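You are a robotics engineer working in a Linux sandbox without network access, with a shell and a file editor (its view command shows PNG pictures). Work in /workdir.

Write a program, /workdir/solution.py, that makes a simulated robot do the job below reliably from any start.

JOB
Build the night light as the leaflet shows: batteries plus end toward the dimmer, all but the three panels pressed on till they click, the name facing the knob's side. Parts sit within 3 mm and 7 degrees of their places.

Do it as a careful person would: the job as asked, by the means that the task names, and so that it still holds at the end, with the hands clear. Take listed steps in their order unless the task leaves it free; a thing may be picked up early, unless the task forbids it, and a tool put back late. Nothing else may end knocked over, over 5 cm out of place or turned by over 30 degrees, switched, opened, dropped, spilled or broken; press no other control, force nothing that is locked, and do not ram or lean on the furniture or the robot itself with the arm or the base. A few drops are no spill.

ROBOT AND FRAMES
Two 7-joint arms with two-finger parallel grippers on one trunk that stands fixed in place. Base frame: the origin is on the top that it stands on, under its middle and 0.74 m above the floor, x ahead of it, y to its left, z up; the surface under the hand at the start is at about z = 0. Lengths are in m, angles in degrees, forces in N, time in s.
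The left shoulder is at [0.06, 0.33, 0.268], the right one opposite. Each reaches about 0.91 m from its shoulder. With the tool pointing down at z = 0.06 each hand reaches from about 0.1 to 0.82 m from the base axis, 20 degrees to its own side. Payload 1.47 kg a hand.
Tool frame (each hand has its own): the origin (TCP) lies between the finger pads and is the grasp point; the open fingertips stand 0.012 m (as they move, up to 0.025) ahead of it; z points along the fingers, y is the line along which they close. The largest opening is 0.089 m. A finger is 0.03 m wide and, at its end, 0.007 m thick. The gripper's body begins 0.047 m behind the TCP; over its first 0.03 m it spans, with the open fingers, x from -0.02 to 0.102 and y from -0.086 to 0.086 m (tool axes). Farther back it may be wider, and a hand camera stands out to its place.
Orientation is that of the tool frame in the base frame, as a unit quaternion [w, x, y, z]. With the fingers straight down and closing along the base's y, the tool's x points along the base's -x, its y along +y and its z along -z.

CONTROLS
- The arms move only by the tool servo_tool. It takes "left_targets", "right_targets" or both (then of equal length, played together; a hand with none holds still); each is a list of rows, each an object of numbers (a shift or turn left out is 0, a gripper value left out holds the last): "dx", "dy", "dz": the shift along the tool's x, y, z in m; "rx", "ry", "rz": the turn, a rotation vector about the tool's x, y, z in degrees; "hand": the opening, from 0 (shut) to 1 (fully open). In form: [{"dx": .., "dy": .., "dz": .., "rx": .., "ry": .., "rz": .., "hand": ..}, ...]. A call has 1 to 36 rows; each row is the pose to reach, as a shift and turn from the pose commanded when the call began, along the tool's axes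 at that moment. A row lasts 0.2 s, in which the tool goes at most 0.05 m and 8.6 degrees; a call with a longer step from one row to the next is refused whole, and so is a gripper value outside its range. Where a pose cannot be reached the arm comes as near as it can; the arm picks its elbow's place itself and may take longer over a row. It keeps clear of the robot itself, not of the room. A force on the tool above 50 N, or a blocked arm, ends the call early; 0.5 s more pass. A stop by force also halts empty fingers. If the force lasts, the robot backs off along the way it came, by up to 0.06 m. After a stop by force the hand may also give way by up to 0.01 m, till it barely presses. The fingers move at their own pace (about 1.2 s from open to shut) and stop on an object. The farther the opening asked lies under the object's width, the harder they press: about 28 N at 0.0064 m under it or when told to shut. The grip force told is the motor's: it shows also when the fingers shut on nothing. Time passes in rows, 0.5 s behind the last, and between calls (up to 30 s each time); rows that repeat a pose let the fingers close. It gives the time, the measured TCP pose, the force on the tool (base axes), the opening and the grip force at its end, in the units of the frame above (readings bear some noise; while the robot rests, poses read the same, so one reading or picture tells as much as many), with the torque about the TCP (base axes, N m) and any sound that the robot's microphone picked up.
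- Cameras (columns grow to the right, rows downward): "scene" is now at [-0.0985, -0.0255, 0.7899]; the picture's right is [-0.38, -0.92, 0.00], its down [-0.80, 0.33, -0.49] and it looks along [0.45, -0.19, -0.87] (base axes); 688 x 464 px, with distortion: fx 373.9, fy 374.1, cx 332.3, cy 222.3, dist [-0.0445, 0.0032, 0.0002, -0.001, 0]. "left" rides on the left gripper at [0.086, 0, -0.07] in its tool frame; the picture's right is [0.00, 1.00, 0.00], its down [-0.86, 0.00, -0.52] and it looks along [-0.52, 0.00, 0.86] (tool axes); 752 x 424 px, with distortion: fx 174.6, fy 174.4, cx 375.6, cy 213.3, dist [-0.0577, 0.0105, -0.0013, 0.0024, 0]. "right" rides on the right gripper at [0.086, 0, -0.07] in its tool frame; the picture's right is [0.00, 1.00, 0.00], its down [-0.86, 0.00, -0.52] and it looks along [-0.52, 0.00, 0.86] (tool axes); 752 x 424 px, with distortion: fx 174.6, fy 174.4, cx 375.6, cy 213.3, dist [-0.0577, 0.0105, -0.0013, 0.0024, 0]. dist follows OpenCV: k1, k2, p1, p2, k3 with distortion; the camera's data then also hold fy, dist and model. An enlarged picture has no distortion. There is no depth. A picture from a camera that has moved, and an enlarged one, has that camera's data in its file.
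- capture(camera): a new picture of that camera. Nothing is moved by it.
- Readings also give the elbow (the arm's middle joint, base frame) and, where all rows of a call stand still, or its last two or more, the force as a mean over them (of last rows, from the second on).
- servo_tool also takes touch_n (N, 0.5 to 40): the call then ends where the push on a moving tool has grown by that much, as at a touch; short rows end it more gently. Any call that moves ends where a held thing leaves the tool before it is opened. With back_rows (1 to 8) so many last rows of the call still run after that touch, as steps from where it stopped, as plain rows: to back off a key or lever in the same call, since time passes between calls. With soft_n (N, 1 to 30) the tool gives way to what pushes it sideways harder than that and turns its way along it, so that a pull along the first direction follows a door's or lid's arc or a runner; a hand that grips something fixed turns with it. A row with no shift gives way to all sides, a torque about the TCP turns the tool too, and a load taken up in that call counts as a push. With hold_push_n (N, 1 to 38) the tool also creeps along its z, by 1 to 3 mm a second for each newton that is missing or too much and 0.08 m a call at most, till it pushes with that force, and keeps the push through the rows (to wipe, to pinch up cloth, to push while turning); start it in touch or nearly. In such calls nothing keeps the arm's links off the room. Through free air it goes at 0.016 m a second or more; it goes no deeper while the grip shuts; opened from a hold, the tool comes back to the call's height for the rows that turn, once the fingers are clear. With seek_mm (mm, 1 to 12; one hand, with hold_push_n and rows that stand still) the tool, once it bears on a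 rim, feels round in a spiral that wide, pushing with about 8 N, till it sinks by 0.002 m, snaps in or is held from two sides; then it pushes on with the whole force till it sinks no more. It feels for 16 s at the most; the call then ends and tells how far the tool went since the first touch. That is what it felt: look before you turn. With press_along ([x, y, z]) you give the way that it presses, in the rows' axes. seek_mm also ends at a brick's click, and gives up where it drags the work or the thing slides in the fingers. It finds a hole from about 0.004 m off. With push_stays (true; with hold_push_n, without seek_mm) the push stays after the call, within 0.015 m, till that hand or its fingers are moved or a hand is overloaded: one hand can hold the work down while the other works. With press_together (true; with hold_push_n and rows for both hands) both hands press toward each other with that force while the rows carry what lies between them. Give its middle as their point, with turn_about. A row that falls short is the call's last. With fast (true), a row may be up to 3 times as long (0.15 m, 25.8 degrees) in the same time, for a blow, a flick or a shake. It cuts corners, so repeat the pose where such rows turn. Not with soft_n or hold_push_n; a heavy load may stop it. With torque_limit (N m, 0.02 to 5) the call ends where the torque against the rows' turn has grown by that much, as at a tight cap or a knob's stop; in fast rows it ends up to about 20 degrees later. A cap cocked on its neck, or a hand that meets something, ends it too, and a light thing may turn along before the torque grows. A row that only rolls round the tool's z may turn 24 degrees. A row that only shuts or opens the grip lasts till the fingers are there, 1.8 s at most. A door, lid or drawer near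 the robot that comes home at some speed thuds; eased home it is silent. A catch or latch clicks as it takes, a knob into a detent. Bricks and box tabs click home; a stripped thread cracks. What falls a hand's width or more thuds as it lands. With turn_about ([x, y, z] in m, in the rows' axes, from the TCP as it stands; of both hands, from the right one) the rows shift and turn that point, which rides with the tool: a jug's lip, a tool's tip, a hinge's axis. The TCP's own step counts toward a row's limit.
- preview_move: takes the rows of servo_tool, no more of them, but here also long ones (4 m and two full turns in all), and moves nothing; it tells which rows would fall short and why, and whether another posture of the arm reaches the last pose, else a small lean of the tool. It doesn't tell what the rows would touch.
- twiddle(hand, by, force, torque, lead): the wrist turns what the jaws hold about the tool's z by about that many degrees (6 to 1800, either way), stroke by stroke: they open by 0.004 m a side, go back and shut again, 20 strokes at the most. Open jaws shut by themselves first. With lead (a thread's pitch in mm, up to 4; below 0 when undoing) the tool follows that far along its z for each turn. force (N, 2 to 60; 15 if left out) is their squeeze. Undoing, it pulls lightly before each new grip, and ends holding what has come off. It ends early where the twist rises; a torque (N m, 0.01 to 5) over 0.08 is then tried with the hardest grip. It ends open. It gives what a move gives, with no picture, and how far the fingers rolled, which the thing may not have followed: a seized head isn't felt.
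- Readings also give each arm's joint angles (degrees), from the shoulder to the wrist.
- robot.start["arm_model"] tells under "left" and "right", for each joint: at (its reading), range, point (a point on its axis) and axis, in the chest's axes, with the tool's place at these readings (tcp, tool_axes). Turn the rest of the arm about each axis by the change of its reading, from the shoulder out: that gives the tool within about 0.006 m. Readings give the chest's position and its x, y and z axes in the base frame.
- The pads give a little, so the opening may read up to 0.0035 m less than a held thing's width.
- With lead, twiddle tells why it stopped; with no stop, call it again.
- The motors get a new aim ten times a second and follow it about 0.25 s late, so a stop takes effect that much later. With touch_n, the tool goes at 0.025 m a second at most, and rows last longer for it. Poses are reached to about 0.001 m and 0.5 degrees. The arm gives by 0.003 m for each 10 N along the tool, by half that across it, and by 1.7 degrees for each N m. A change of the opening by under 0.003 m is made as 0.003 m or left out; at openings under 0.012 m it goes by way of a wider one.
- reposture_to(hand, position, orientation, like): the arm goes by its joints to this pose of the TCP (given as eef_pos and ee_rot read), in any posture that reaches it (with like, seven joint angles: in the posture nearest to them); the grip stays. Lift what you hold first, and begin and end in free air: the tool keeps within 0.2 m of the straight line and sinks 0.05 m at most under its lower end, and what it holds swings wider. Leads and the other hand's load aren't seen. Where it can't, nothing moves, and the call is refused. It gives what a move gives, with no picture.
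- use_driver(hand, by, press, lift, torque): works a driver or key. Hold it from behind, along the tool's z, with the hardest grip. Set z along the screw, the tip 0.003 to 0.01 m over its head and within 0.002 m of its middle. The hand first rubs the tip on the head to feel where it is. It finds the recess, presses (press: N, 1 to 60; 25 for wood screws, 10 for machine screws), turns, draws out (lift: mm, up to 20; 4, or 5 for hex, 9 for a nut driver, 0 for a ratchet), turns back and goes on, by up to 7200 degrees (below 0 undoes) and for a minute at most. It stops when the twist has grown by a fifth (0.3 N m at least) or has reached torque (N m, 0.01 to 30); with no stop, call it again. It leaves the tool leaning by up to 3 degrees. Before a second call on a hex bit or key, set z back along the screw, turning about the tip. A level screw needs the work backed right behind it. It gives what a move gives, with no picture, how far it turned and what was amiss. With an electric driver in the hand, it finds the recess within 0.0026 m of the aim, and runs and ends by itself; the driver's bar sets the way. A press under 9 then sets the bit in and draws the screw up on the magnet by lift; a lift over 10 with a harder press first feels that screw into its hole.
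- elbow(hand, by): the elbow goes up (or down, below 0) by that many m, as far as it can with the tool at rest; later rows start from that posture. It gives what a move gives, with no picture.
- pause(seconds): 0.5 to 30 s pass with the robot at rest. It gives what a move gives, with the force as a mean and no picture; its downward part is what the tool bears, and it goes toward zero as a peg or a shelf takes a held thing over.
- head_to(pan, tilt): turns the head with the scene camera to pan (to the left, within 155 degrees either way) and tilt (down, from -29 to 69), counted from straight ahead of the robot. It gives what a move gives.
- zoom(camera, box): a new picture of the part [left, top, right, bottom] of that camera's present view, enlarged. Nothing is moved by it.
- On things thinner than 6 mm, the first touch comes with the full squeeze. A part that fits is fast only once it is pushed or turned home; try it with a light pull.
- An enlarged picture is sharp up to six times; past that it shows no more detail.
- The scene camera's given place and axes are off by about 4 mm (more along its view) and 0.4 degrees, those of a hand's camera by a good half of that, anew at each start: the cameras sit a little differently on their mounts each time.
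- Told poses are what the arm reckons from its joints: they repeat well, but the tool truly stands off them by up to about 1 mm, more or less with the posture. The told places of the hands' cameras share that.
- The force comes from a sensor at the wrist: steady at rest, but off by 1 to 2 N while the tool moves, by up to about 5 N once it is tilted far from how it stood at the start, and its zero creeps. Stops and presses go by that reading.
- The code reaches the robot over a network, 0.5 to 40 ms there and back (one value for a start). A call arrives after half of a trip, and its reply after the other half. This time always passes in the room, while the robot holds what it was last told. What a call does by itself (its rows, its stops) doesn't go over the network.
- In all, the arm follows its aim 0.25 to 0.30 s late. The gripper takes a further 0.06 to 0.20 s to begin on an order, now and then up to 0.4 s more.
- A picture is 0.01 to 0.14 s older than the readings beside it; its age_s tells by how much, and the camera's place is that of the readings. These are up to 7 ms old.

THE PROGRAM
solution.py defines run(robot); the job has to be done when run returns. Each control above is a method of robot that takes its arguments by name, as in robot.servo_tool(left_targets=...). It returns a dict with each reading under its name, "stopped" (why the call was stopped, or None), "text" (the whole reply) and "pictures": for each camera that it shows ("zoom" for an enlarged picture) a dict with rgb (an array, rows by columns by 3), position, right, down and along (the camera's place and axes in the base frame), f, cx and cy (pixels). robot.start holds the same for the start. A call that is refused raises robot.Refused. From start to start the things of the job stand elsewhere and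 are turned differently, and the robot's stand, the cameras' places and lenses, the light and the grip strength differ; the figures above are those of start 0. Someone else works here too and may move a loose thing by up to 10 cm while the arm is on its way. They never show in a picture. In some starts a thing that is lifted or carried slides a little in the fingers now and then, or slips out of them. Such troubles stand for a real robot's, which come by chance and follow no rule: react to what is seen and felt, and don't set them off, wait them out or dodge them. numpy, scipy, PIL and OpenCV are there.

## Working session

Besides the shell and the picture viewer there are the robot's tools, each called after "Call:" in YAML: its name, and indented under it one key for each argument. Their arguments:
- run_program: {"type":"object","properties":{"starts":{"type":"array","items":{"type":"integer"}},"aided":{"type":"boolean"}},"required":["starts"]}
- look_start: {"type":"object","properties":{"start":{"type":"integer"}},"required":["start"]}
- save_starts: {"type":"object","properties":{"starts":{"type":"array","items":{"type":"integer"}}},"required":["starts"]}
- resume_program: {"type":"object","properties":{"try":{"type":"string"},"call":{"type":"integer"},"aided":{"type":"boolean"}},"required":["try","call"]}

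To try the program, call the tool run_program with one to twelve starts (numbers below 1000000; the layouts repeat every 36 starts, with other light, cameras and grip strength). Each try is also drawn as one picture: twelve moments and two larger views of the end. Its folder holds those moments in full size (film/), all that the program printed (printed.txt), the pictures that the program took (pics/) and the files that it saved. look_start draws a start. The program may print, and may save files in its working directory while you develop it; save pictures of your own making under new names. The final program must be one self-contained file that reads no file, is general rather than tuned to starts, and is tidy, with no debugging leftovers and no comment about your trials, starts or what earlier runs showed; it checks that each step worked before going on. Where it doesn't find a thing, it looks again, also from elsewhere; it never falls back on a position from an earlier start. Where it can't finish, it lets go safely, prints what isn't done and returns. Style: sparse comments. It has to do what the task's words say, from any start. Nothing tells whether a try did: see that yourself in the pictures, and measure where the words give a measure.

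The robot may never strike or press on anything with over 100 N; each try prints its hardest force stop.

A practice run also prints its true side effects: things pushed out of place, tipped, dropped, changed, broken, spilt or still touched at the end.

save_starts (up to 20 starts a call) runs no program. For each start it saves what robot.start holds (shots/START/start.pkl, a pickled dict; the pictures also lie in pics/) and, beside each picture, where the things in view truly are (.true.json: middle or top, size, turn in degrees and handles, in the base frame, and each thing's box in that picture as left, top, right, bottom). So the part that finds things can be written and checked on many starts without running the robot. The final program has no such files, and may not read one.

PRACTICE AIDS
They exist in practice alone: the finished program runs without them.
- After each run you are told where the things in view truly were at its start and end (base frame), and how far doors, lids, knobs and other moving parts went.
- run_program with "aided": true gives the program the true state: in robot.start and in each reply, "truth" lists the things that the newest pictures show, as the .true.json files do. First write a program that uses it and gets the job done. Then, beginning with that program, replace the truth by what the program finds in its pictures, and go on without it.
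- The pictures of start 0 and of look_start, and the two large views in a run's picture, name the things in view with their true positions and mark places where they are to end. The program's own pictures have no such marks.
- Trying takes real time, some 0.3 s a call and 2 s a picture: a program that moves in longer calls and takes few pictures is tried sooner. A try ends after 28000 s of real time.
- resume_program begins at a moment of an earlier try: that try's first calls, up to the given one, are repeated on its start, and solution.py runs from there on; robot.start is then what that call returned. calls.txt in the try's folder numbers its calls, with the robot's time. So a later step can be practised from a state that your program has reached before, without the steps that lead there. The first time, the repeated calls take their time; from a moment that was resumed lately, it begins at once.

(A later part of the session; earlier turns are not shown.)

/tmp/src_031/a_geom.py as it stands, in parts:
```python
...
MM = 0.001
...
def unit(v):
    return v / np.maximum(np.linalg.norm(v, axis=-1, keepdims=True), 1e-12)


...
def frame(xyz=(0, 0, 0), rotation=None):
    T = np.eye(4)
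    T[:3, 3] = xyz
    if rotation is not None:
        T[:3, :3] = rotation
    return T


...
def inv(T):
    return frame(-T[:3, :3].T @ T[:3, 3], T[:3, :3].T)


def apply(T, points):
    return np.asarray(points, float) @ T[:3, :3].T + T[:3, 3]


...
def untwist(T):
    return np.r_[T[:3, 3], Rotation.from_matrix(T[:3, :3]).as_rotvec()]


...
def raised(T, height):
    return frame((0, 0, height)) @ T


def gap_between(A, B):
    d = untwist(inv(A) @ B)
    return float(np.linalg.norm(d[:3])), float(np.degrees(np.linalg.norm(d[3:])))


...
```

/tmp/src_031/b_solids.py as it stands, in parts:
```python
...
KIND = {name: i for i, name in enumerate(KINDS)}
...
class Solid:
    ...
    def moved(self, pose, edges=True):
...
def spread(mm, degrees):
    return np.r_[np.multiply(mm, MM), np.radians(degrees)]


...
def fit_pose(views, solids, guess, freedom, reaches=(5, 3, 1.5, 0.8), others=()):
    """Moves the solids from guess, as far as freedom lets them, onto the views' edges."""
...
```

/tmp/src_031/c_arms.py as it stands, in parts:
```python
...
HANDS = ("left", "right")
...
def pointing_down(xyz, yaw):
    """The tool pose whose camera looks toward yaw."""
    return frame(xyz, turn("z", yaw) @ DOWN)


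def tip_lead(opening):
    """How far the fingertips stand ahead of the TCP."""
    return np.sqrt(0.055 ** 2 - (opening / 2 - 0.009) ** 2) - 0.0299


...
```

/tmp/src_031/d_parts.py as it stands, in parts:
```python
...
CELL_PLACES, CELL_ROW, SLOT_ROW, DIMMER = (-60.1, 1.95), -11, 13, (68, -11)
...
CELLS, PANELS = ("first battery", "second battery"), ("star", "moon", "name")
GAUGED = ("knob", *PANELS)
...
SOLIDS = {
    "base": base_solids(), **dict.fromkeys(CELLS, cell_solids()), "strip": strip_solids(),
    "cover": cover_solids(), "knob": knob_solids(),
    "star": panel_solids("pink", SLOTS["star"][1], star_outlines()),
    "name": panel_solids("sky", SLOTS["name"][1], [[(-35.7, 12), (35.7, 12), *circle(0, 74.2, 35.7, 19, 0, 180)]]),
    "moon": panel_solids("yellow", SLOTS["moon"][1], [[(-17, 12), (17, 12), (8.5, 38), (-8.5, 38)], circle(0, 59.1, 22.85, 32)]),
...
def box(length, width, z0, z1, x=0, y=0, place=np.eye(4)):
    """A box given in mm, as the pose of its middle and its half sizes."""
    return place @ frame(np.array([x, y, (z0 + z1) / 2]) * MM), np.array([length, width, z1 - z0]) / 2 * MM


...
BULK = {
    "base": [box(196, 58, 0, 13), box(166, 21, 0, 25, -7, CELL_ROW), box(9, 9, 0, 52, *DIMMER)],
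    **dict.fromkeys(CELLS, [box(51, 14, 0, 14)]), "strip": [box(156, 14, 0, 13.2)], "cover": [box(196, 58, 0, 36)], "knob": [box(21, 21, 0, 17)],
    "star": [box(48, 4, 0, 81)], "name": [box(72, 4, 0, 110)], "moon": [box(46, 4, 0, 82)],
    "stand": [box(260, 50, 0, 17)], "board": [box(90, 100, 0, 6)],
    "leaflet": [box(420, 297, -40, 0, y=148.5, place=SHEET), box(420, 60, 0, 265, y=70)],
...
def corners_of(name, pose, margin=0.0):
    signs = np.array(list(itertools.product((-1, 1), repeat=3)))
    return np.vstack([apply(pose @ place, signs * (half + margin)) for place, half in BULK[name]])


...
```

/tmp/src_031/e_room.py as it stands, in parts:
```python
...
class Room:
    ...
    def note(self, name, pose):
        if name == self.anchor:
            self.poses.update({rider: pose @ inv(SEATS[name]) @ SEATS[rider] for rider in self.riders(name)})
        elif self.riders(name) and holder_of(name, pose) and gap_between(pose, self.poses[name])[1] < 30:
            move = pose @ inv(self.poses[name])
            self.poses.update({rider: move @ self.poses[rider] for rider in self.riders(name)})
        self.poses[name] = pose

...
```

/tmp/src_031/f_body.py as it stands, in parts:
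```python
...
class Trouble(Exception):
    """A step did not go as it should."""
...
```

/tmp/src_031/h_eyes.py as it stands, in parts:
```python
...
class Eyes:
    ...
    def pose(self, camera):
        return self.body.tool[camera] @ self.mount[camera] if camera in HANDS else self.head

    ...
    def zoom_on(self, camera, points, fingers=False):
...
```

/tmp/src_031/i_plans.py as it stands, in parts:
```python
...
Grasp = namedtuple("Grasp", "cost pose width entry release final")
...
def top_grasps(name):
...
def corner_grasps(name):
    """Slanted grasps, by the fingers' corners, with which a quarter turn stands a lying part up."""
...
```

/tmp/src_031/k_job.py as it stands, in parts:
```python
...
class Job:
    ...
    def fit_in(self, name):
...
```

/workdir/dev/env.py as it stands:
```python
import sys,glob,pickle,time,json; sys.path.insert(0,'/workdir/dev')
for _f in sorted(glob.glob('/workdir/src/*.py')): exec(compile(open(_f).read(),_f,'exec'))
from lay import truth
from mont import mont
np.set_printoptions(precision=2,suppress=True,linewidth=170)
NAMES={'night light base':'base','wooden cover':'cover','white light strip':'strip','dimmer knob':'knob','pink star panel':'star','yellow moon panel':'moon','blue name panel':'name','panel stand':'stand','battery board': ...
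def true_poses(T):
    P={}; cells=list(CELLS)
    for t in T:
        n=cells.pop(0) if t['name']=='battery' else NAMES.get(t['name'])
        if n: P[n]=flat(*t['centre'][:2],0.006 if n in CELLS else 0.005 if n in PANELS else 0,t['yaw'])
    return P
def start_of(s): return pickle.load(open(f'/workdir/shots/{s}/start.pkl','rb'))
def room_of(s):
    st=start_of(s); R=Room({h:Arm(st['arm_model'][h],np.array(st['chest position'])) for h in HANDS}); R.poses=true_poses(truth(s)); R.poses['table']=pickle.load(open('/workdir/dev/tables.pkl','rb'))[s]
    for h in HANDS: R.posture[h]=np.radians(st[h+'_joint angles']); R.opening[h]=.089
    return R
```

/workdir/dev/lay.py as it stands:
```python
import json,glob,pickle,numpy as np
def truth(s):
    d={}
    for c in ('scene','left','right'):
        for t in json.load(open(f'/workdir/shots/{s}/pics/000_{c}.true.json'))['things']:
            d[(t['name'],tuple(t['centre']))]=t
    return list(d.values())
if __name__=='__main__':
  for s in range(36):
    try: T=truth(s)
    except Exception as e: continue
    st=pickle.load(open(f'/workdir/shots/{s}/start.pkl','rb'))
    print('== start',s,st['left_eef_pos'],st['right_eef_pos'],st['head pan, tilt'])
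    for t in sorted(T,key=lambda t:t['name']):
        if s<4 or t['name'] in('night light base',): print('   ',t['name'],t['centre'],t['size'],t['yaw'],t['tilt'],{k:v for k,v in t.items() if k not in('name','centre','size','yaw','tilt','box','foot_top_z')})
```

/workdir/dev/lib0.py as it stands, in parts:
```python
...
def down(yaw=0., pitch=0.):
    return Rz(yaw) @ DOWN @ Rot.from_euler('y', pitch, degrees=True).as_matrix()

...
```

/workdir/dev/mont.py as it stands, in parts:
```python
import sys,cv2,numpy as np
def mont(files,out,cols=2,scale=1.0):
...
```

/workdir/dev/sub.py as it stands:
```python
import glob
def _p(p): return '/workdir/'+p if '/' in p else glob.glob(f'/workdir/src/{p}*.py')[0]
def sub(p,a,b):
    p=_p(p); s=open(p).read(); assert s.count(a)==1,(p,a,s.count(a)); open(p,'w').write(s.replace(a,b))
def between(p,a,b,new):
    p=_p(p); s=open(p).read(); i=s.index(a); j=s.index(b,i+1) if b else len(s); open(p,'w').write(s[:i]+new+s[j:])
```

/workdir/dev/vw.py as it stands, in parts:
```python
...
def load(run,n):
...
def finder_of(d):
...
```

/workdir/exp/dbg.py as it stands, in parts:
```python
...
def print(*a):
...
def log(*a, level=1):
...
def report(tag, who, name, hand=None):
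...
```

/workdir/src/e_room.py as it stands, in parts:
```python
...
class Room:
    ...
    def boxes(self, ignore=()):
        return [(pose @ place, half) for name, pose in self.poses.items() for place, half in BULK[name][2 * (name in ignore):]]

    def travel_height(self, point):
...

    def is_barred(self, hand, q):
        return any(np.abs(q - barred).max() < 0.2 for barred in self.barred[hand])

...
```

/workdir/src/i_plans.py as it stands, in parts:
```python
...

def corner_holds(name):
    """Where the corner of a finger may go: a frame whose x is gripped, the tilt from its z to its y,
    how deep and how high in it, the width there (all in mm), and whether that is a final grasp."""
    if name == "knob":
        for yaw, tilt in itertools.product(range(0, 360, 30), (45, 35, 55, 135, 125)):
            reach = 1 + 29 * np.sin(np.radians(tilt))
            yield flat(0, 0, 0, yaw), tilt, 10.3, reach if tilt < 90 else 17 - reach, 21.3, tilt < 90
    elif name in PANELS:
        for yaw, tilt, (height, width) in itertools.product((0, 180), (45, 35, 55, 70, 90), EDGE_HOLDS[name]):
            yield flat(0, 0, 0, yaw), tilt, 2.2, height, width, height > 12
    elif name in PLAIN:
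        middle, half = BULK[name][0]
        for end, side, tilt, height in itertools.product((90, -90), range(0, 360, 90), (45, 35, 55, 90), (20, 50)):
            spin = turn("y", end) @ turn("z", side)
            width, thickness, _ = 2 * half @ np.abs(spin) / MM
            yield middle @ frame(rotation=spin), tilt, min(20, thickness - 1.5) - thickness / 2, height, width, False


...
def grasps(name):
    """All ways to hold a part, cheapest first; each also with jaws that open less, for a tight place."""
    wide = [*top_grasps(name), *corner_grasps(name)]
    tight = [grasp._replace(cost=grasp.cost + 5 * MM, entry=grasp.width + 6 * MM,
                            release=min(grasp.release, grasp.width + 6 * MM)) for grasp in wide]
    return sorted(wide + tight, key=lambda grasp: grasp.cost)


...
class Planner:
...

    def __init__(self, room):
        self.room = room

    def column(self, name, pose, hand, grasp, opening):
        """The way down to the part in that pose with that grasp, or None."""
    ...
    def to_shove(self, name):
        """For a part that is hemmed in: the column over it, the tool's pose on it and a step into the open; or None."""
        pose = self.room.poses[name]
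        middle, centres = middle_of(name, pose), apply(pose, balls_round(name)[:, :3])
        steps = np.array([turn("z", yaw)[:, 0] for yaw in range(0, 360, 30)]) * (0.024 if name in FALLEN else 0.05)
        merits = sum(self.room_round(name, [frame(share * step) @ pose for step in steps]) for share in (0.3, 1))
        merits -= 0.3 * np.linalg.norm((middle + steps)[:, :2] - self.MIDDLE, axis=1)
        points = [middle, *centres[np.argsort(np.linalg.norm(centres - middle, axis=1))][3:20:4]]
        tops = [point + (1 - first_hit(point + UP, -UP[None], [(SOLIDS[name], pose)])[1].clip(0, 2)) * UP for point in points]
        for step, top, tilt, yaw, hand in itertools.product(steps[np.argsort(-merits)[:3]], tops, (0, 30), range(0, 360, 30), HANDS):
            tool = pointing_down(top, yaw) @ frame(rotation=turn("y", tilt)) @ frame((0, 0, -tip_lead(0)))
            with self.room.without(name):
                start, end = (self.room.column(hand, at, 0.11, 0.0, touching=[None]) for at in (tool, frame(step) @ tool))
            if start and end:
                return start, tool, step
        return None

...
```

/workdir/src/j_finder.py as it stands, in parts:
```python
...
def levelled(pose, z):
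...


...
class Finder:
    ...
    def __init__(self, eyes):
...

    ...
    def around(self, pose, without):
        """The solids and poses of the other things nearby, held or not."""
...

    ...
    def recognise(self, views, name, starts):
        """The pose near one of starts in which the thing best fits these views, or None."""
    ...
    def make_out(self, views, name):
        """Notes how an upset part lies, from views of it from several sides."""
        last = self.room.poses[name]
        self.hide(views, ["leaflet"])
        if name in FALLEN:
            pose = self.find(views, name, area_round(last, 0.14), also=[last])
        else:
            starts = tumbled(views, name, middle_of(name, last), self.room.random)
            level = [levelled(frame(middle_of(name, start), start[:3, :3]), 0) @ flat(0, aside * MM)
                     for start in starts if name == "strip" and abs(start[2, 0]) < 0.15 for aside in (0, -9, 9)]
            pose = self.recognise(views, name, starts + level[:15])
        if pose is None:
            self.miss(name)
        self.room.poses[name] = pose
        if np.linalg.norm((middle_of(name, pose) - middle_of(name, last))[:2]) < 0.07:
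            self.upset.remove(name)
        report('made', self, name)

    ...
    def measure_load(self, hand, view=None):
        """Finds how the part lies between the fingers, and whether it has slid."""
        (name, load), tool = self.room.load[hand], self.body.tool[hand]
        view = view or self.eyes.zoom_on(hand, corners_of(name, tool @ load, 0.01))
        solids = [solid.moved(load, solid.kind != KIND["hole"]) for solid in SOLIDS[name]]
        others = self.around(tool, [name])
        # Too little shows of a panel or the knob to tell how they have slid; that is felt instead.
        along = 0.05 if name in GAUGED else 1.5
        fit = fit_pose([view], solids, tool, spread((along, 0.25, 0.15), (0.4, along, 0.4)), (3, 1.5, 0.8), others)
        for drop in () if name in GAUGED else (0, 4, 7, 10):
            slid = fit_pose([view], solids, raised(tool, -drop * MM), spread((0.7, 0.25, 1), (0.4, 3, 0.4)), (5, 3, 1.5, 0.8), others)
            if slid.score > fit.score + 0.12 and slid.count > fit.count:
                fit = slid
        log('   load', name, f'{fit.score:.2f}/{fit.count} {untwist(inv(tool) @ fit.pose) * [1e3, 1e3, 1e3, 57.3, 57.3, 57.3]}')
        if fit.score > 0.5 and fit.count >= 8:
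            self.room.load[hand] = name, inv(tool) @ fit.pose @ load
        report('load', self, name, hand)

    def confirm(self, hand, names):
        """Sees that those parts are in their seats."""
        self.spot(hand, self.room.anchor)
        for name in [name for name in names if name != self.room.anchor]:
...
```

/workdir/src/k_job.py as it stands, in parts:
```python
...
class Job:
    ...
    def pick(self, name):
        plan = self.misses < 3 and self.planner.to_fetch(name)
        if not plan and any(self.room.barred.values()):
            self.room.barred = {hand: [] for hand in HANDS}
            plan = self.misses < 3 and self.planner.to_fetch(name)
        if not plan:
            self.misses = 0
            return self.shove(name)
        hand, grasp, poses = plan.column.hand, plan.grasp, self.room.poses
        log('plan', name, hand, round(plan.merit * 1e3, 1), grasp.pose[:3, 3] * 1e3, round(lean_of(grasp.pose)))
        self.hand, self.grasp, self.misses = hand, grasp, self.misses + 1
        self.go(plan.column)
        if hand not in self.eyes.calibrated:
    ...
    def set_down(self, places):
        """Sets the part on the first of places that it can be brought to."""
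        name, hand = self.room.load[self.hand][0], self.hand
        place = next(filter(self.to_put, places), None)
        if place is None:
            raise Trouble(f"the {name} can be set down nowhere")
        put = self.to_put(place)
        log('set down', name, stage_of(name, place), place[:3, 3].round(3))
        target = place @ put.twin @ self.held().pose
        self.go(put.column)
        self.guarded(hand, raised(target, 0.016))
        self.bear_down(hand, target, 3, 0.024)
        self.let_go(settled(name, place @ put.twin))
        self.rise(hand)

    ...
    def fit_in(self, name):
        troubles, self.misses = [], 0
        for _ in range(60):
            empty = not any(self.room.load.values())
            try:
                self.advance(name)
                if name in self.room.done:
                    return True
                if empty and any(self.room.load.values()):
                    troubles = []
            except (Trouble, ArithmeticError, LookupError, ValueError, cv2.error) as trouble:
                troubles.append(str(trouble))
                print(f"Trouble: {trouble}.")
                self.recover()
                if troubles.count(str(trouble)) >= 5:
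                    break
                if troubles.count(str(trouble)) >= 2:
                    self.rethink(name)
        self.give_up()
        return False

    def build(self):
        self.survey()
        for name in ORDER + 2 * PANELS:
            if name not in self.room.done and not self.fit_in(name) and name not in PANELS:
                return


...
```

```bash
cd /workdir/dev && cat > t_load2.py <<'EOF'
from vw import *
C=[c for c in pickle.load(open('loads.pkl','rb')) if not c['poked']]
HALF = {'cover': 18, 'strip': 6.8, **dict.fromkeys(CELLS, 7)}
for c in C:
    c['v'],c['d']=load(c['run'],c['n'])
def err(c,P):
    return (apply(P,[0,0,HALF[c['name']]*MM])-c['T']['centre'])@levelled(P,0)[:3,:3]*1e3
def prep(c):
    F=finder_of(c['d']); tool=c['d']['tool'][c['hand']]
    return [c['v']],[s.moved(c['first'],s.kind!=KIND['hole']) for s in SOLIDS[c['name']]],tool,F.around(tool,[c['name']])
if __name__=='__main__':
  for name in ('battery','strip','cover'):
    for sx,sz,st in ((0.1,3,0.1),(0.4,3,0.3),(0.4,3,1.5)):
        rows=[]
        for c in C:
            if name not in c['name']: continue
            V,S,tool,O=prep(c); P=tool@c['first']; part=[s for s in SOLIDS[c['name']]]
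            mid=frame(apply(P,[0,0,HALF[c['name']]*MM]),P[:3,:3]); S2=[s.moved(inv(mid)@tool) for s in S]
            fits=[fit_pose(V,S2,raised(mid,-d*MM),spread((sx,.25,sz),(.3,st,.3)),(4,2.5,1.5,.8),O) for d in (0,4,7)]
            f=max(fits,key=lambda f:f.count*f.score); dz=(f.pose[2,3]-mid[2,3])*1e3
            rows.append((c['moved'][2],dz,f.score,f.count,*err(c,f.pose@inv(mid)@P)))
        A=np.array(rows); still=A[:,0]>-1.3
        print(name,sx,sz,st,'still dz',A[still,1].mean().round(2),A[still,1].std().round(2),np.percentile(A[still,1],[0,3,97,100]).round(1),'score',np.percentile(A[still,2],[0,10,50]).round(2),'| slid',[(round(a[0],1),round(a[1],1),round(a[2],2)) for a in A[~still].tolist()])
EOF
export OMP_NUM_THREADS=1; time python3 t_load2.py
```

```text
battery 0.1 3 0.1 still dz -0.05 1.15 [-6.4 -1.6  1.2  1.4] score [0.38 0.63 0.86] | slid [(-1.7, -2.3, 0.71), (-2.4, -3.2, 0.66), (-1.8, -1.9, 0.97), (-2.7, -2.3, 0.87), (-1.4, -2.1, 0.6)]
battery 0.4 3 0.3 still dz 0.06 1.07 [-6.3 -1.1  1.   1.2] score [0.38 0.77 0.88] | slid [(-1.7, -2.1, 0.81), (-2.4, -3.4, 0.66), (-1.8, -2.3, 0.97), (-2.7, -2.2, 0.87), (-1.4, -1.6, 0.87)]
battery 0.4 3 1.5 still dz 0.14 0.97 [-6.2 -1.3  1.2  1.3] score [0.44 0.77 0.88] | slid [(-1.7, -2.2, 0.82), (-2.4, -2.5, 0.91), (-1.8, -2.0, 0.97), (-2.7, -2.2, 0.87), (-1.4, -2.0, 0.87)]
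strip 0.1 3 0.1 still dz 0.02 0.46 [-1.3 -1.   0.7  1. ] score [0.8  0.91 0.99] | slid [(-1.8, -2.2, 0.96)]
strip 0.4 3 0.3 still dz -0.06 0.37 [-1.1 -0.9  0.5  0.8] score [0.95 0.97 0.99] | slid [(-1.8, -2.6, 0.98)]
strip 0.4 3 1.5 still dz -0.08 0.39 [-1.2 -1.   0.6  0.7] score [0.95 0.97 0.99] | slid [(-1.8, -2.6, 0.99)]
cover 0.1 3 0.1 still dz -1.1 0.35 [-1.8 -1.7 -0.4 -0.4] score [0.65 0.8  0.97] | slid [(-7.0, -10.5, 0.16), (-7.2, -8.6, 0.77), (-2.8, -4.1, 0.85), (-2.4, -3.8, 0.78), (-4.8, -10.0, 0.24)]
cover 0.4 3 0.3 still dz -1.12 0.39 [-1.8 -1.8 -0.4 -0.2] score [0.72 0.82 0.96] | slid [(-7.0, -11.0, 0.17), (-7.2, -8.4, 0.93), (-2.8, -4.1, 0.85), (-2.4, -3.7, 0.78), (-4.8, -9.8, 0.24)]
cover 0.4 3 1.5 still dz -1.14 0.45 [-2.4 -1.9 -0.4 -0.1] score [0.75 0.84 0.97] | slid [(-7.0, -7.5, 1.0), (-7.2, -8.4, 0.93), (-2.8, -4.1, 0.85), (-2.4, -3.7, 0.78), (-4.8, -6.3, 0.99)]
real	1m10.079s
user	1m6.729s
sys	0m2.000s
```

```bash
cd /workdir && grep -v "recognise\| down " runs/033_start119/log.txt | awk '/plan first/{f=1} f' | cut -c1-150 | sed -n '6,34p'; grep -B8 "limit at 50" runs/033_start119/log.txt | head -10 | cut -c1-150; cd dev; python3 vw.py 033_start119 3 0.66 14 15 16 98 99 100
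```

```text
[35/12]    grip 0.0144
[39/13]    load first battery 1.00/32 [ 0.5   0.22  0.09 -0.22  4.02  0.15]
[39/13]   load first battery [313.1 -44.6 132.8] -80.2 err [-2.1 -0.6  1.7] -0.2 tilt 7
[41/13] HEARD thud
[41/13] STOPPED reposture_to stopped (right hand): the held thing left the tool; the commanded pose is n {'right': array([ 0.28, -0.19,  0.16])}
[41/13] PRINT Trouble: stopped (right hand): the held thing left the tool; the commanded pose is now the measured one.
[56/16]   made first battery [ 298.9 -189.5   12.8] 137.8 err [ 0.4  0.4 -2.3] 0.8 tilt 23
[56/16] plan first battery shove 0 [0.01 0.02 0.  ] 0
[69/16]    rests at 3.4 3.5
[87/19]   made first battery [ 300.3 -187.6   14.6] 135.0 err [ 0.   0.3 -0.4] -0.0 tilt 7
[87/19] plan first battery shove 0 [0.01 0.02 0.  ] 0
[101/19]    rests at 1.5 5.1
[104/19] STOPPED servo_tool stopped in row 3 (left hand): the force on the tool changed by as much as w {}
[119/22]   made first battery [ 299.3 -188.5   14.4] 135.6 err [ 0.1  0.1 -0.6] -0.4 tilt 5
[119/22] plan first battery shove 0 [0.01 0.02 0.  ] 0
[133/22]    rests at 1.6 5.2
[136/22] STOPPED servo_tool stopped in row 5 (left hand): the force on the tool changed by as much as w {}
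[151/25]   made first battery [ 298.7 -189.2   13.7] 140.0 err [ 0.9  0.2 -1.3] -0.0 tilt 16
[151/25] plan first battery shove 0 [0.02 0.01 0.  ] 0
[164/25]    rests at 2.2 2.7
[182/28]   made first battery [ 300.7 -190.5   14.5] 138.6 err [ 0.7  0.5 -0.5] -0.4 tilt 27
[182/28] plan first battery shove 0 [0.02 0.01 0.  ] 0
[196/28] STOPPED servo_tool stopped in row 1 (left hand): the force on the tool passed its limit at 50  {}
[196/28] PRINT Trouble: stopped in row 1 (left hand): the force on the tool passed its limit at 50 N (the readings are from after the stop); the comma
[212/31]   made first battery [ 302.7 -192.3   12.4] 143.6 err [ 0.6 -0.3 -0.6] -0.4 tilt 27
[212/31] plan first battery shove 0 [0.02 0.01 0.  ] 0
[226/31]    rests at 1.2 4.7
[244/34]   made first battery [ 303.6 -192.8   12.7] 142.3 err [ 0.4  0.1 -0.3] -0.7 tilt 45
[244/34] plan first battery shove 0 [0.01 0.02 0.  ] 0
[182/28] plan first battery shove 0 [0.02 0.01 0.  ] 0
[189/28]      down [ 0.1 -0.1 13.5] [ 0.1  0.2 -0.3] 0
[190/28]      down [ 0.1  0.2 11.5] [-0.   0.1 -0.1] 0
[191/28]      down [0.2 0.3 9.6] [-0.1  0.1 -0.2] 0
[192/28]      down [-0.   0.1  7.4] [-0.1 -0.1  0. ] 0
[193/28]      down [0.1 0.1 5. ] [-0.2 -0.  -0.1] 0
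[194/28]      down [0.3 0.1 2.9] [-0.2  0.1 -0.3] 0
[195/28]      down [-0.   0.1  1.2] [-0.2  0.5  0.4] 0
[196/28] STOPPED servo_tool stopped in row 1 (left hand): the force on the tool passed its limit at 50  {}
[196/28] PRINT Trouble: stopped in row 1 (left hand): the force on the tool passed its limit at 50 N (the readings are from after the stop); the comma
```

View /workdir/pics/m.png

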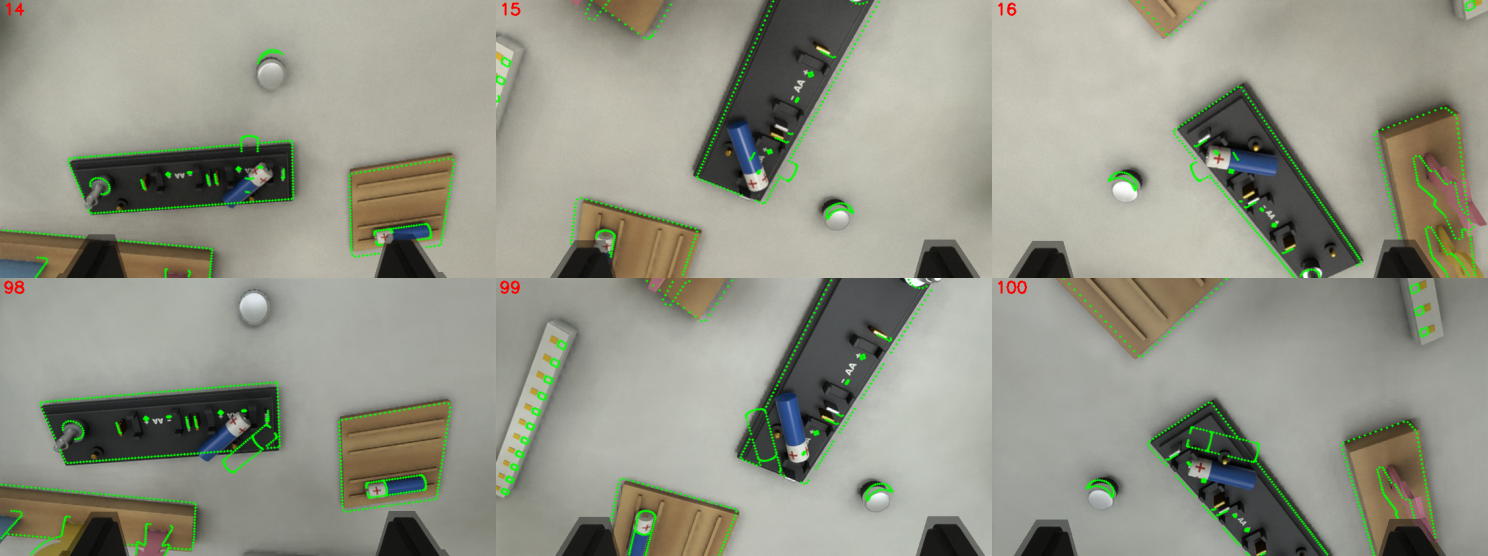

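```bash
cd /workdir && sed -n 1,176p src/d_parts.py | grep -v "^$" | sed -n '1,150p'
```

```text
# ---------------------------------------------------------------- the things of the job
# Each has its origin under its middle. On the base x points to the dimmer and -y to the knob's side.
CELL_PLACES, CELL_ROW, SLOT_ROW, DIMMER = (-60.1, 1.95), -11, 13, (68, -11)
SLOTS = {"moon": (-64, 27.4), "name": (0, 51.4), "star": (64, 19.4)}
CELLS, PANELS = ("first battery", "second battery"), ("star", "moon", "name")
GAUGED = ("knob", *PANELS)
ORDER = (*CELLS, "strip", "cover", "knob", *PANELS)
THINGS = ("base", "stand", "board", "cover", "strip", *PANELS, *CELLS, "knob")
LYING = frame((0, 0, 7 * MM), turn("y", 90))
UPRIGHT = frame(rotation=turn("x", 90))
TABLE_SIZE = np.array([0.85, 1.4])
SHEET = frame((0, -95 * MM, 2 * MM), turn("x", 62))
def base_solids():
    solids = [block("black", 0, 0, 196, 58, 2.1, 6.45, pitch=3), block("black", 0, 0, 186, 48, 6, 12.65, edges=False)]
    for x in (-60, 60):
        solids += [post("skip", x, SLOT_ROW, 2.3, 12, 22.5, 12, edges=False)]
    for x in CELL_PLACES:
        for kind, dx in (("steel", -27.72), ("brass", 27.72)):
            solids += [block(kind, x + dx, CELL_ROW, 1.6, 9.6, 26.1, 26.4, pitch=1.5),
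                       block("skip", x + dx, CELL_ROW, 1.7, 9.7, 12, 26.1, edges=False)]
        for dx, length, width in ((-9.53, 3, 0.9), (9.53, 3.3, 0.9), (9.53, 0.9, 3.3)):
            solids += [block("print", x + dx, CELL_ROW, length, width, 12.65, 12.7, pitch=1)]
        solids += [block("black", x + dx, CELL_ROW + dy, 6, 3, 12, 25, edges=False)
                   for dx in (-17.5, 17.5) for dy in (-8.9, 8.9)]
    return solids + [post("black", *DIMMER, 7.9, 12, 24.25, edges=False), post("steel", *DIMMER, 8.08, 24.25, 24.55),
                     post("skip", *DIMMER, 4.6, 24.55, 43.5, 12, edges=False),
                     post("skip", *DIMMER, 3.1, 43.5, 52, 12, edges=False)]
def cell_solids():
    return [post("cell", 0, 0, 7, -24.4, 10.25, 32, place=LYING), post("white", 0, 0, 7, 10.25, 24.4, 32, place=LYING),
            post("skip", 0, 0, 2.5, 24.4, 25.7, 8, place=LYING, edges=False)]
def strip_solids():
    return [block("white", 0, 0, 156, 14, 0, 13.2)] + [
        block("led", 14 * i, 0, 4.35, 4.35, 13.2, 13.6, pitch=1.5) for i in range(-5, 6)] + [
        post("hole", x, 0, 2.5, -0.02, 0, 16) for x in (-60, 60)]
def cover_solids():
    return [block("wood", 0, 0, 196, 58, 0, 36, pitch=3), post("hole", *DIMMER, 5.6, 36, 36.02)] + [
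        block("hole", x, SLOT_ROW, length, 5, 36, 36.02, pitch=1.5) for x, length in SLOTS.values()]
def knob_solids():
    return [post("black", 0, 0, 10.7, 0, 8, 36, pitch=1.5), post("steel", 0, 0, 10.5, 8, 17, 36)]
def panel_solids(kind, slot, outlines):
    tab = rectangle(0.7 - slot / 2, slot / 2 - 0.7, 0, 12)
    return [Solid(kind, outline, -2, 2, UPRIGHT) for outline in [tab, *outlines]]
def star_outlines():
    inner, outer = circle(0, 56, 11.85, 5, 54), circle(0, 56, 24.7, 5, 90)
    return [[(-12.8, 12), (12.8, 12), (6.6, 39), (-6.6, 39)], rectangle(-6.6, 6.6, 39, 50), inner] + [
        [inner[i], outer[i], inner[(i + 1) % 5]] for i in range(5)]
SOLIDS = {
    "base": base_solids(), **dict.fromkeys(CELLS, cell_solids()), "strip": strip_solids(),
    "cover": cover_solids(), "knob": knob_solids(),
    "star": panel_solids("pink", SLOTS["star"][1], star_outlines()),
    "name": panel_solids("sky", SLOTS["name"][1], [[(-35.7, 12), (35.7, 12), *circle(0, 74.2, 35.7, 19, 0, 180)]]),
    "moon": panel_solids("yellow", SLOTS["moon"][1], [[(-17, 12), (17, 12), (8.5, 38), (-8.5, 38)], circle(0, 59.1, 22.85, 32)]),
    "stand": [block("wood", 0, 0, 260, 50, 0, 16.5, pitch=4)],
    "board": [block("wood", 0, 0, 90, 100, 0, 6, pitch=4)],
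    "leaflet": [block("skip", 0, 148.5, 420, 297, -2, 0, place=SHEET, edges=False)], "table": [],
}
# The bare shapes by which the two long parts are seen when they are not the right way up.
PLAIN = {"cover": SOLIDS["cover"][:1], "strip": [block("metal", 0, 0, 156, 14, 0, 13.2)]}
def finger_solids(opening):
    """The pad, core and outer step of both fingers in the tool frame; the links behind them are skipped."""
    half, tip = opening / 2 / MM, tip_lead(opening) / MM
    pieces = (("black", -14.5, 13.26, 0, 2.3, -35.6, -0.9), ("black", -13.5, 15.7, 2.2, 7.02, -37, -1.9),
              ("black", -8, 7.63, 6, 13.98, -37, -10.9), ("skip", -19, 19, 4, 45, -70, -35),
              ("skip", -19, 19, -4, 5, -70, -34))
    return [Solid(kind, rectangle(x0, x1, *sorted((side * (half + y0), side * (half + y1)))), tip + z0, tip + z1,
                  pitch=1.5, edges=kind != "skip") for side in (-1, 1) for kind, x0, x1, y0, y1, z0, z1 in pieces]
def hand_solids(opening):
    """Generous shapes of what a hand's camera sees of the hand."""
    half, tip = opening / 2 / MM, tip_lead(opening) / MM
    pieces = ((-16, 16.5, -0.3, 8, tip - 39, tip), (-9, 9, 0, 15, tip - 39, tip - 9.5),
              (-20, 20, 2, 23, tip - 50, tip - 29), (-20, 20, -half / 2 + 2, 52, -70, tip - 47))
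    return [block("skip", 0, 0, 46, 130, -80, -43, edges=False)] + [
        Solid("skip", rectangle(x0, x1, *sorted((side * (half + y0), side * (half + y1)))), z0, z1, edges=False)
        for side in (-1, 1) for x0, x1, y0, y1, z0, z1 in pieces]
def box(length, width, z0, z1, x=0, y=0, place=np.eye(4)):
    """A box given in mm, as the pose of its middle and its half sizes."""
    return place @ frame(np.array([x, y, (z0 + z1) / 2]) * MM), np.array([length, width, z1 - z0]) / 2 * MM
# The table's boxes are the two walls of its corner and the room kept for what stands in its far corners.
BULK = {
    "base": [box(196, 58, 0, 13), box(166, 21, 0, 25, -7, CELL_ROW), box(9, 9, 0, 52, *DIMMER)],
    **dict.fromkeys(CELLS, [box(51, 14, 0, 14)]), "strip": [box(156, 14, 0, 13.2)], "cover": [box(196, 58, 0, 36)], "knob": [box(21, 21, 0, 17)],
    "star": [box(48, 4, 0, 81)], "name": [box(72, 4, 0, 110)], "moon": [box(46, 4, 0, 82)],
    "stand": [box(260, 50, 0, 17)], "board": [box(90, 100, 0, 6)],
    "leaflet": [box(420, 297, -40, 0, y=148.5, place=SHEET), box(420, 60, 0, 265, y=70)],
    "table": [box(1000, 4000, -740, 2500, x=925), box(4000, 1000, -740, 2500, y=1270),
              box(230, 260, 0, 130, 310, 570), box(230, 260, 0, 170, 310, -570)],
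}
def seat(x, y, z):
    return frame(np.array([x, y, z]) * MM)
SEATS = {
    "base": seat(0, 0, 0),
    **{name: seat(x, CELL_ROW, 17) for name, x in zip(CELLS, CELL_PLACES)},
    "strip": seat(0, SLOT_ROW, 17.2), "cover": seat(0, 0, 8), "knob": seat(*DIMMER, 45),
    **{name: seat(SLOTS[name][0], SLOT_ROW, 32) for name in PANELS},
}
def tipped(degrees, height):
    return frame((0, 0, height * MM), turn("x", degrees))
def resting(name, *turns):
    """Poses in which a part that is turned like that lies on the table, with its middle over the origin."""
    middle, half = BULK[name][0]
    return [frame(np.abs(spin[2]) @ half * UP, spin) @ inv(middle) for spin in itertools.starmap(turn, turns)]
# How each thing stands when it is laid out or has landed well, and roughly how else the small ones may fall.
STANDING = {**dict.fromkeys(SOLIDS, [tipped(0, 0)]), **dict.fromkeys(CELLS, [tipped(0, 6), tipped(0, 0)]),
            **dict.fromkeys(PANELS, [tipped(0, 5)]), "knob": [tipped(0, 0), tipped(0, 16.5), tipped(0, 44)]}
FALLEN = {**dict.fromkeys(CELLS, [tipped(0, 12), tipped(0, 22)]), "knob": [tipped(90, 11), tipped(90, 55), tipped(180, 17)]}
# How a part can be set on the table, in stages that lead to its seat: a long part is turned over by way of its end.
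RESTS = {
    **{name: [resting(name, ("x", 0))] for name in CELLS},
    **{name: [resting(name, ("x", 90), ("x", -90))] for name in PANELS},
    **{name: [resting(name, ("x", 0)), resting(name, ("y", 90), ("y", -90)), resting(name, ("x", 90), ("x", -90), ("x", 180))]
       for name in PLAIN},
    "knob": [resting("knob", ("x", degrees)) for degrees in (0, 90, 180)],
}
def middle_of(name, pose):
    return (pose @ BULK[name][0][0])[:3, 3]
def corners_of(name, pose, margin=0.0):
    signs = np.array(list(itertools.product((-1, 1), repeat=3)))
    return np.vstack([apply(pose @ place, signs * (half + margin)) for place, half in BULK[name]])
def lowest(solids, pose):
    return min(apply(pose, solid.corners)[:, 2].min() for solid in solids)
def stands(name, pose):
    return pose[2, 2] > 0.9999 and any(abs(pose[2, 3] - rest[2, 3]) < 0.5 * MM for rest in STANDING[name])
def holder_of(name, pose):
    """The board or stand that the part is in, if any."""
    if not stands(name, pose) or pose[2, 3] < MM:
        return None
    return "board" if name in CELLS else "stand" if name in PANELS else None
```

```bash
cd /workdir && cat > /tmp/e8.py <<'EOF'
from sub import *
sub('d_parts', '''# The table's boxes are''', '''SHAFT = box(9, 9, 0, 52, *DIMMER)
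# The table's boxes are''')
sub('d_parts', '''    "base": [box(196, 58, 0, 13), box(166, 21, 0, 25, -7, CELL_ROW), box(9, 9, 0, 52, *DIMMER)],
    **dict.fromkeys(CELLS, [box(51, 14, 0, 14)]), "strip": [box(156, 14, 0, 13.2)], "cover": [box(196, 58, 0, 36)], "knob": [box(21, 21, 0, 17)],
''', '''    "base": [box(196, 58, 0, 13), box(16, 16, 0, 25, *DIMMER), SHAFT, *(box(5, 5, 0, 22.5, x, SLOT_ROW) for x in (-60, 60)),
             *(box(14, 21, 0, 25.5, x + dx, CELL_ROW) for x in CELL_PLACES for dx in (-21.5, 21.5))],
    **dict.fromkeys(CELLS, [box(51, 14, 0, 14)]),
    "strip": [box(156, 14, 0, 13.2)], "cover": [box(196, 58, 0, 36)], "knob": [box(21, 21, 0, 17)],
''')
sub('e_room', '''        return [(pose @ place, half) for name, pose in self.poses.items() for place, half in BULK[name][2 * (name in ignore):]]
''', '''        return [(pose @ piece[0], piece[1]) for name, pose in self.poses.items() for piece in BULK[name]
                if name not in ignore or piece is SHAFT]
''')
sub('e_room', '''    def is_barred(self''', '''    def unbar(self):
        self.barred = {hand: [] for hand in HANDS}

    def is_barred(self''')
sub('i_plans', '''def corner_holds(name):''', '''def sparing_grasps():
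    """Shallow and off-centre grasps of a battery that is hemmed in: by its sides, or by its ends."""
    sides = [((x, 0, z), yaw, 14) for x in (0, 14, -14, 28, -28) for z in (3, 6) for yaw in (0, 180)]
    ends = [((0.3, y, z), yaw, 49.5) for y in (0, 11, -11) for z in (5, 10) for yaw in (90, -90)]
    for tips, yaw, width in sides + ends:
        tool = pointing_down(np.multiply(tips, MM), yaw) @ frame((0, 0, -tip_lead(width * MM)))
        cost = 20 + tips[2] / 2 + np.hypot(*tips[:2]) / 8
        yield Grasp(cost * MM, tool, *np.array([width, width + 12, width + 7]) * MM, False)


def corner_holds(name):''')
sub('i_plans', '''    wide = [*top_grasps(name), *corner_grasps(name)]''', '''    wide = [*top_grasps(name), *(sparing_grasps() if name in CELLS else corner_grasps(name))]''')
sub('i_plans', '''    def __init__(self, room):
        self.room = room

    def column''', '''    def __init__(self, room):
        self.room, self.shoves = room, []

    def column''')
sub('i_plans', '''        points = [middle, *centres''', '''        for place, step in self.shoves:
            merits -= 0.02 * (np.linalg.norm(place - middle) < 0.012) * (unit(steps) @ unit(step)).clip(0) ** 3
        points = [middle, *centres''')
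sub('i_plans', '''            if start and end:
                return start''', '''            if start and end:
                self.shoves.append((middle, step))
                return start''')
sub('k_job', '''        if not plan and any(self.room.barred.values()):
            self.room.barred = {hand: [] for hand in HANDS}
''', '''        if not plan and any(self.room.barred.values()):
            self.room.unbar()
''')
sub('k_job', '''        if place is None:
            raise Trouble(f"the {name} can be set down nowhere")''', '''        if place is None:
            self.room.unbar()
            raise Trouble(f"the {name} can be set down nowhere")''')
sub('k_job', '''            if name not in self.room.done and not self.fit_in(name) and name not in PANELS:
                return
''', '''            fitted = name in self.room.done or self.fit_in(name)
            if not fitted and name not in PANELS and not self.fit_in(name):
                return
''')
sub('k_job', "        troubles, self.misses = [], 0\n", "        troubles, self.misses = [], 0\n        self.room.unbar()\n")
sub('j_finder', '''        self.room.poses[name] = pose
        if np.linalg.norm((middle_of''', '''        self.room.poses[name], anchor = pose, self.room.anchor
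        if anchor not in self.missing and gap_between(pose, self.room.poses[anchor])[0] < 0.13:
            beside = self.recognise(views, anchor, [self.room.poses[anchor]])
            self.room.note(anchor, self.room.poses[anchor] if beside is None else beside)
        if np.linalg.norm((middle_of''')
between('j_finder', '''        view = view or self.eyes.zoom_on(hand, corners_of(name, tool @ load, 0.01))''', '''        report('load', self, name, hand)''', '''        view = view or self.eyes.zoom_on(hand, corners_of(name, tool @ load, 0.01))
        pivot = tool if name in GAUGED else tool @ load @ BULK[name][0][0]
        solids = [solid.moved(inv(pivot) @ tool @ load, solid.kind != KIND["hole"]) for solid in SOLIDS[name]]
        others = self.around(tool, [name])
        # Too little shows of a panel or the knob to tell how they have slid; that is felt instead.
        along = 0.05 if name in GAUGED else 1.2
        fit = fit_pose([view], solids, pivot, spread((along, 0.25, 0.15), (0.4, along, 0.4)), (3, 1.5, 0.8), others)
        if name not in GAUGED:
            slides = [fit_pose([view], solids, raised(pivot, -drop * MM), spread((0.4, 0.25, 3), (0.3, tilt, 0.3)), (4, 2.5, 1.5, 0.8), others)
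                      for drop, tilt in ((0, 1.5), (4, 1.5), (7, 3), (11, 3))]
            slid = max(slides, key=lambda slid: slid.count * slid.score)
            # One picture hardly tells a slide from a shift, but parts slide straight down.
            if pivot[2, 3] - slid.pose[2, 3] > (2.4 if name == "cover" else 1.4) * MM and slid.score > max(fit.score - 0.08, 0.6):
                fit = slid
        log('   load', name, f'{fit.score:.2f}/{fit.count} {untwist(inv(pivot) @ fit.pose) * [1e3, 1e3, 1e3, 57.3, 57.3, 57.3]}')
        if fit.score > 0.5 and fit.count >= 8:
            self.room.load[hand] = name, inv(tool) @ fit.pose @ inv(pivot) @ tool @ load
''')
EOF
cd dev && PYTHONPATH=. python3 /tmp/e8.py && cat > t_load3.py <<'EOF'
from t_load2 import *
import env; env.log=lambda *a,**k:None
for name in ('battery','strip','cover'):
    rows=[]
    for c in C:
        if name not in c['name']: continue
        if c['nth']==0: cur=c['first']
        F=finder_of(c['d']); F.room.load[c['hand']]=c['name'],cur
        F.measure_load(c['hand'],c['v']); cur=F.room.load[c['hand']][1]
        e=err(c,c['d']['tool'][c['hand']]@cur); rows.append((*e,*c['old']))
        if c['moved'][2]<-1.3 or abs(e[2])>1.3 or abs(e[0])>1.9: print('  ',c['run'],c['n'],c['nth'],'moved',c['moved'].round(1),'new',e.round(1),'old',c['old'])
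    A=np.array(rows); print(name,'new rms',np.sqrt((A[:,:3]**2).mean(0)),'old',np.sqrt((A[:,3:]**2).mean(0)))
EOF
export OMP_NUM_THREADS=1; python3 t_load3.py
```

```text
   030_start10 22 1 moved [-0.6  0.9 -1.7] new [-0.4 -1.   0.2] old [-1.8 -0.9  1.7]
   030_start12 14 1 moved [-0.2 -0.6 -2.4] new [0.7 0.6 0.3] old [2.6 0.6 2.3]
   033_start118 15 1 moved [-0.5 -0.3  1.4] new [ 0.7  0.3 -1.3] old [ 0.7  0.3 -1.3]
   033_start119 13 0 moved [-0.   0.9 -1.8] new [ 0.1 -0.9 -0.2] old [-2.1 -0.6  1.7]
   033_start120 21 1 moved [ 0.9  0.1 -2.7] new [-0.4 -0.1 -0.1] old [-2.9 -0.1  2.6]
   033_start123 14 1 moved [-0.9  0.1 -1.4] new [-1.3 -0.   1.3] old [-1.4 -0.   1.4]
battery new rms [0.58 0.48 0.44] old [0.77 0.5  0.58]
   031_start100 28 1 moved [-0.1 -0.5 -1.8] new [ 0.5  0.4 -0.8] old [ 0.5  0.5 -0.8]
strip new rms [0.6  0.48 0.39] old [0.64 0.53 0.39]
   030_start12 35 1 moved [-2.2  0.3  0.4] new [ 1.9 -0.4 -1.5] old [ 2.  -0.4 -1.8]
   030_start22 38 1 moved [ 0.8  0.2 -7. ] new [ 0.1 -0.1 -0.5] old [ 1.2 -0.1 -1.6]
   030_start26 40 1 moved [-1.1 -0.3 -7.2] new [ 0.4  0.2 -1.2] old [ 0.4  0.2 -1.1]
   031_start100 39 1 moved [-0.1  0.4 -2.8] new [ 0.2 -0.4 -1.3] old [ 0.3 -0.4 -0.6]
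   031_start101 34 0 moved [-1.1  0.2  0.3] new [ 0.9 -0.3 -2.7] old [ 0.8 -0.4 -0.6]
   031_start101 36 1 moved [-2.1 -0.3 -0.5] new [ 1.8 -0.1 -1.6] old [ 1.7  0.6 -0.1]
   031_start105 53 1 moved [-0.6 -0.6  0. ] new [ 1.9  0.8 -0.3] old [ 1.6  0.9 -0.3]
   033_start116 40 1 moved [ 0.4  0.1 -2.4] new [-0.3 -0.2 -1.3] old [ 0.3 -0.1  2.3]
   033_start118 39 1 moved [-0.6 -0.5  0.6] new [ 1.   0.4 -1.3] old [ 0.9  0.4 -1.2]
   033_start123 35 1 moved [-0.4  0.3 -4.8] new [ 0.3 -0.3 -1.5] old [-0.9 -0.3 -1.3]
cover new rms [0.78 0.47 0.72] old [0.88 0.51 0.84]
```

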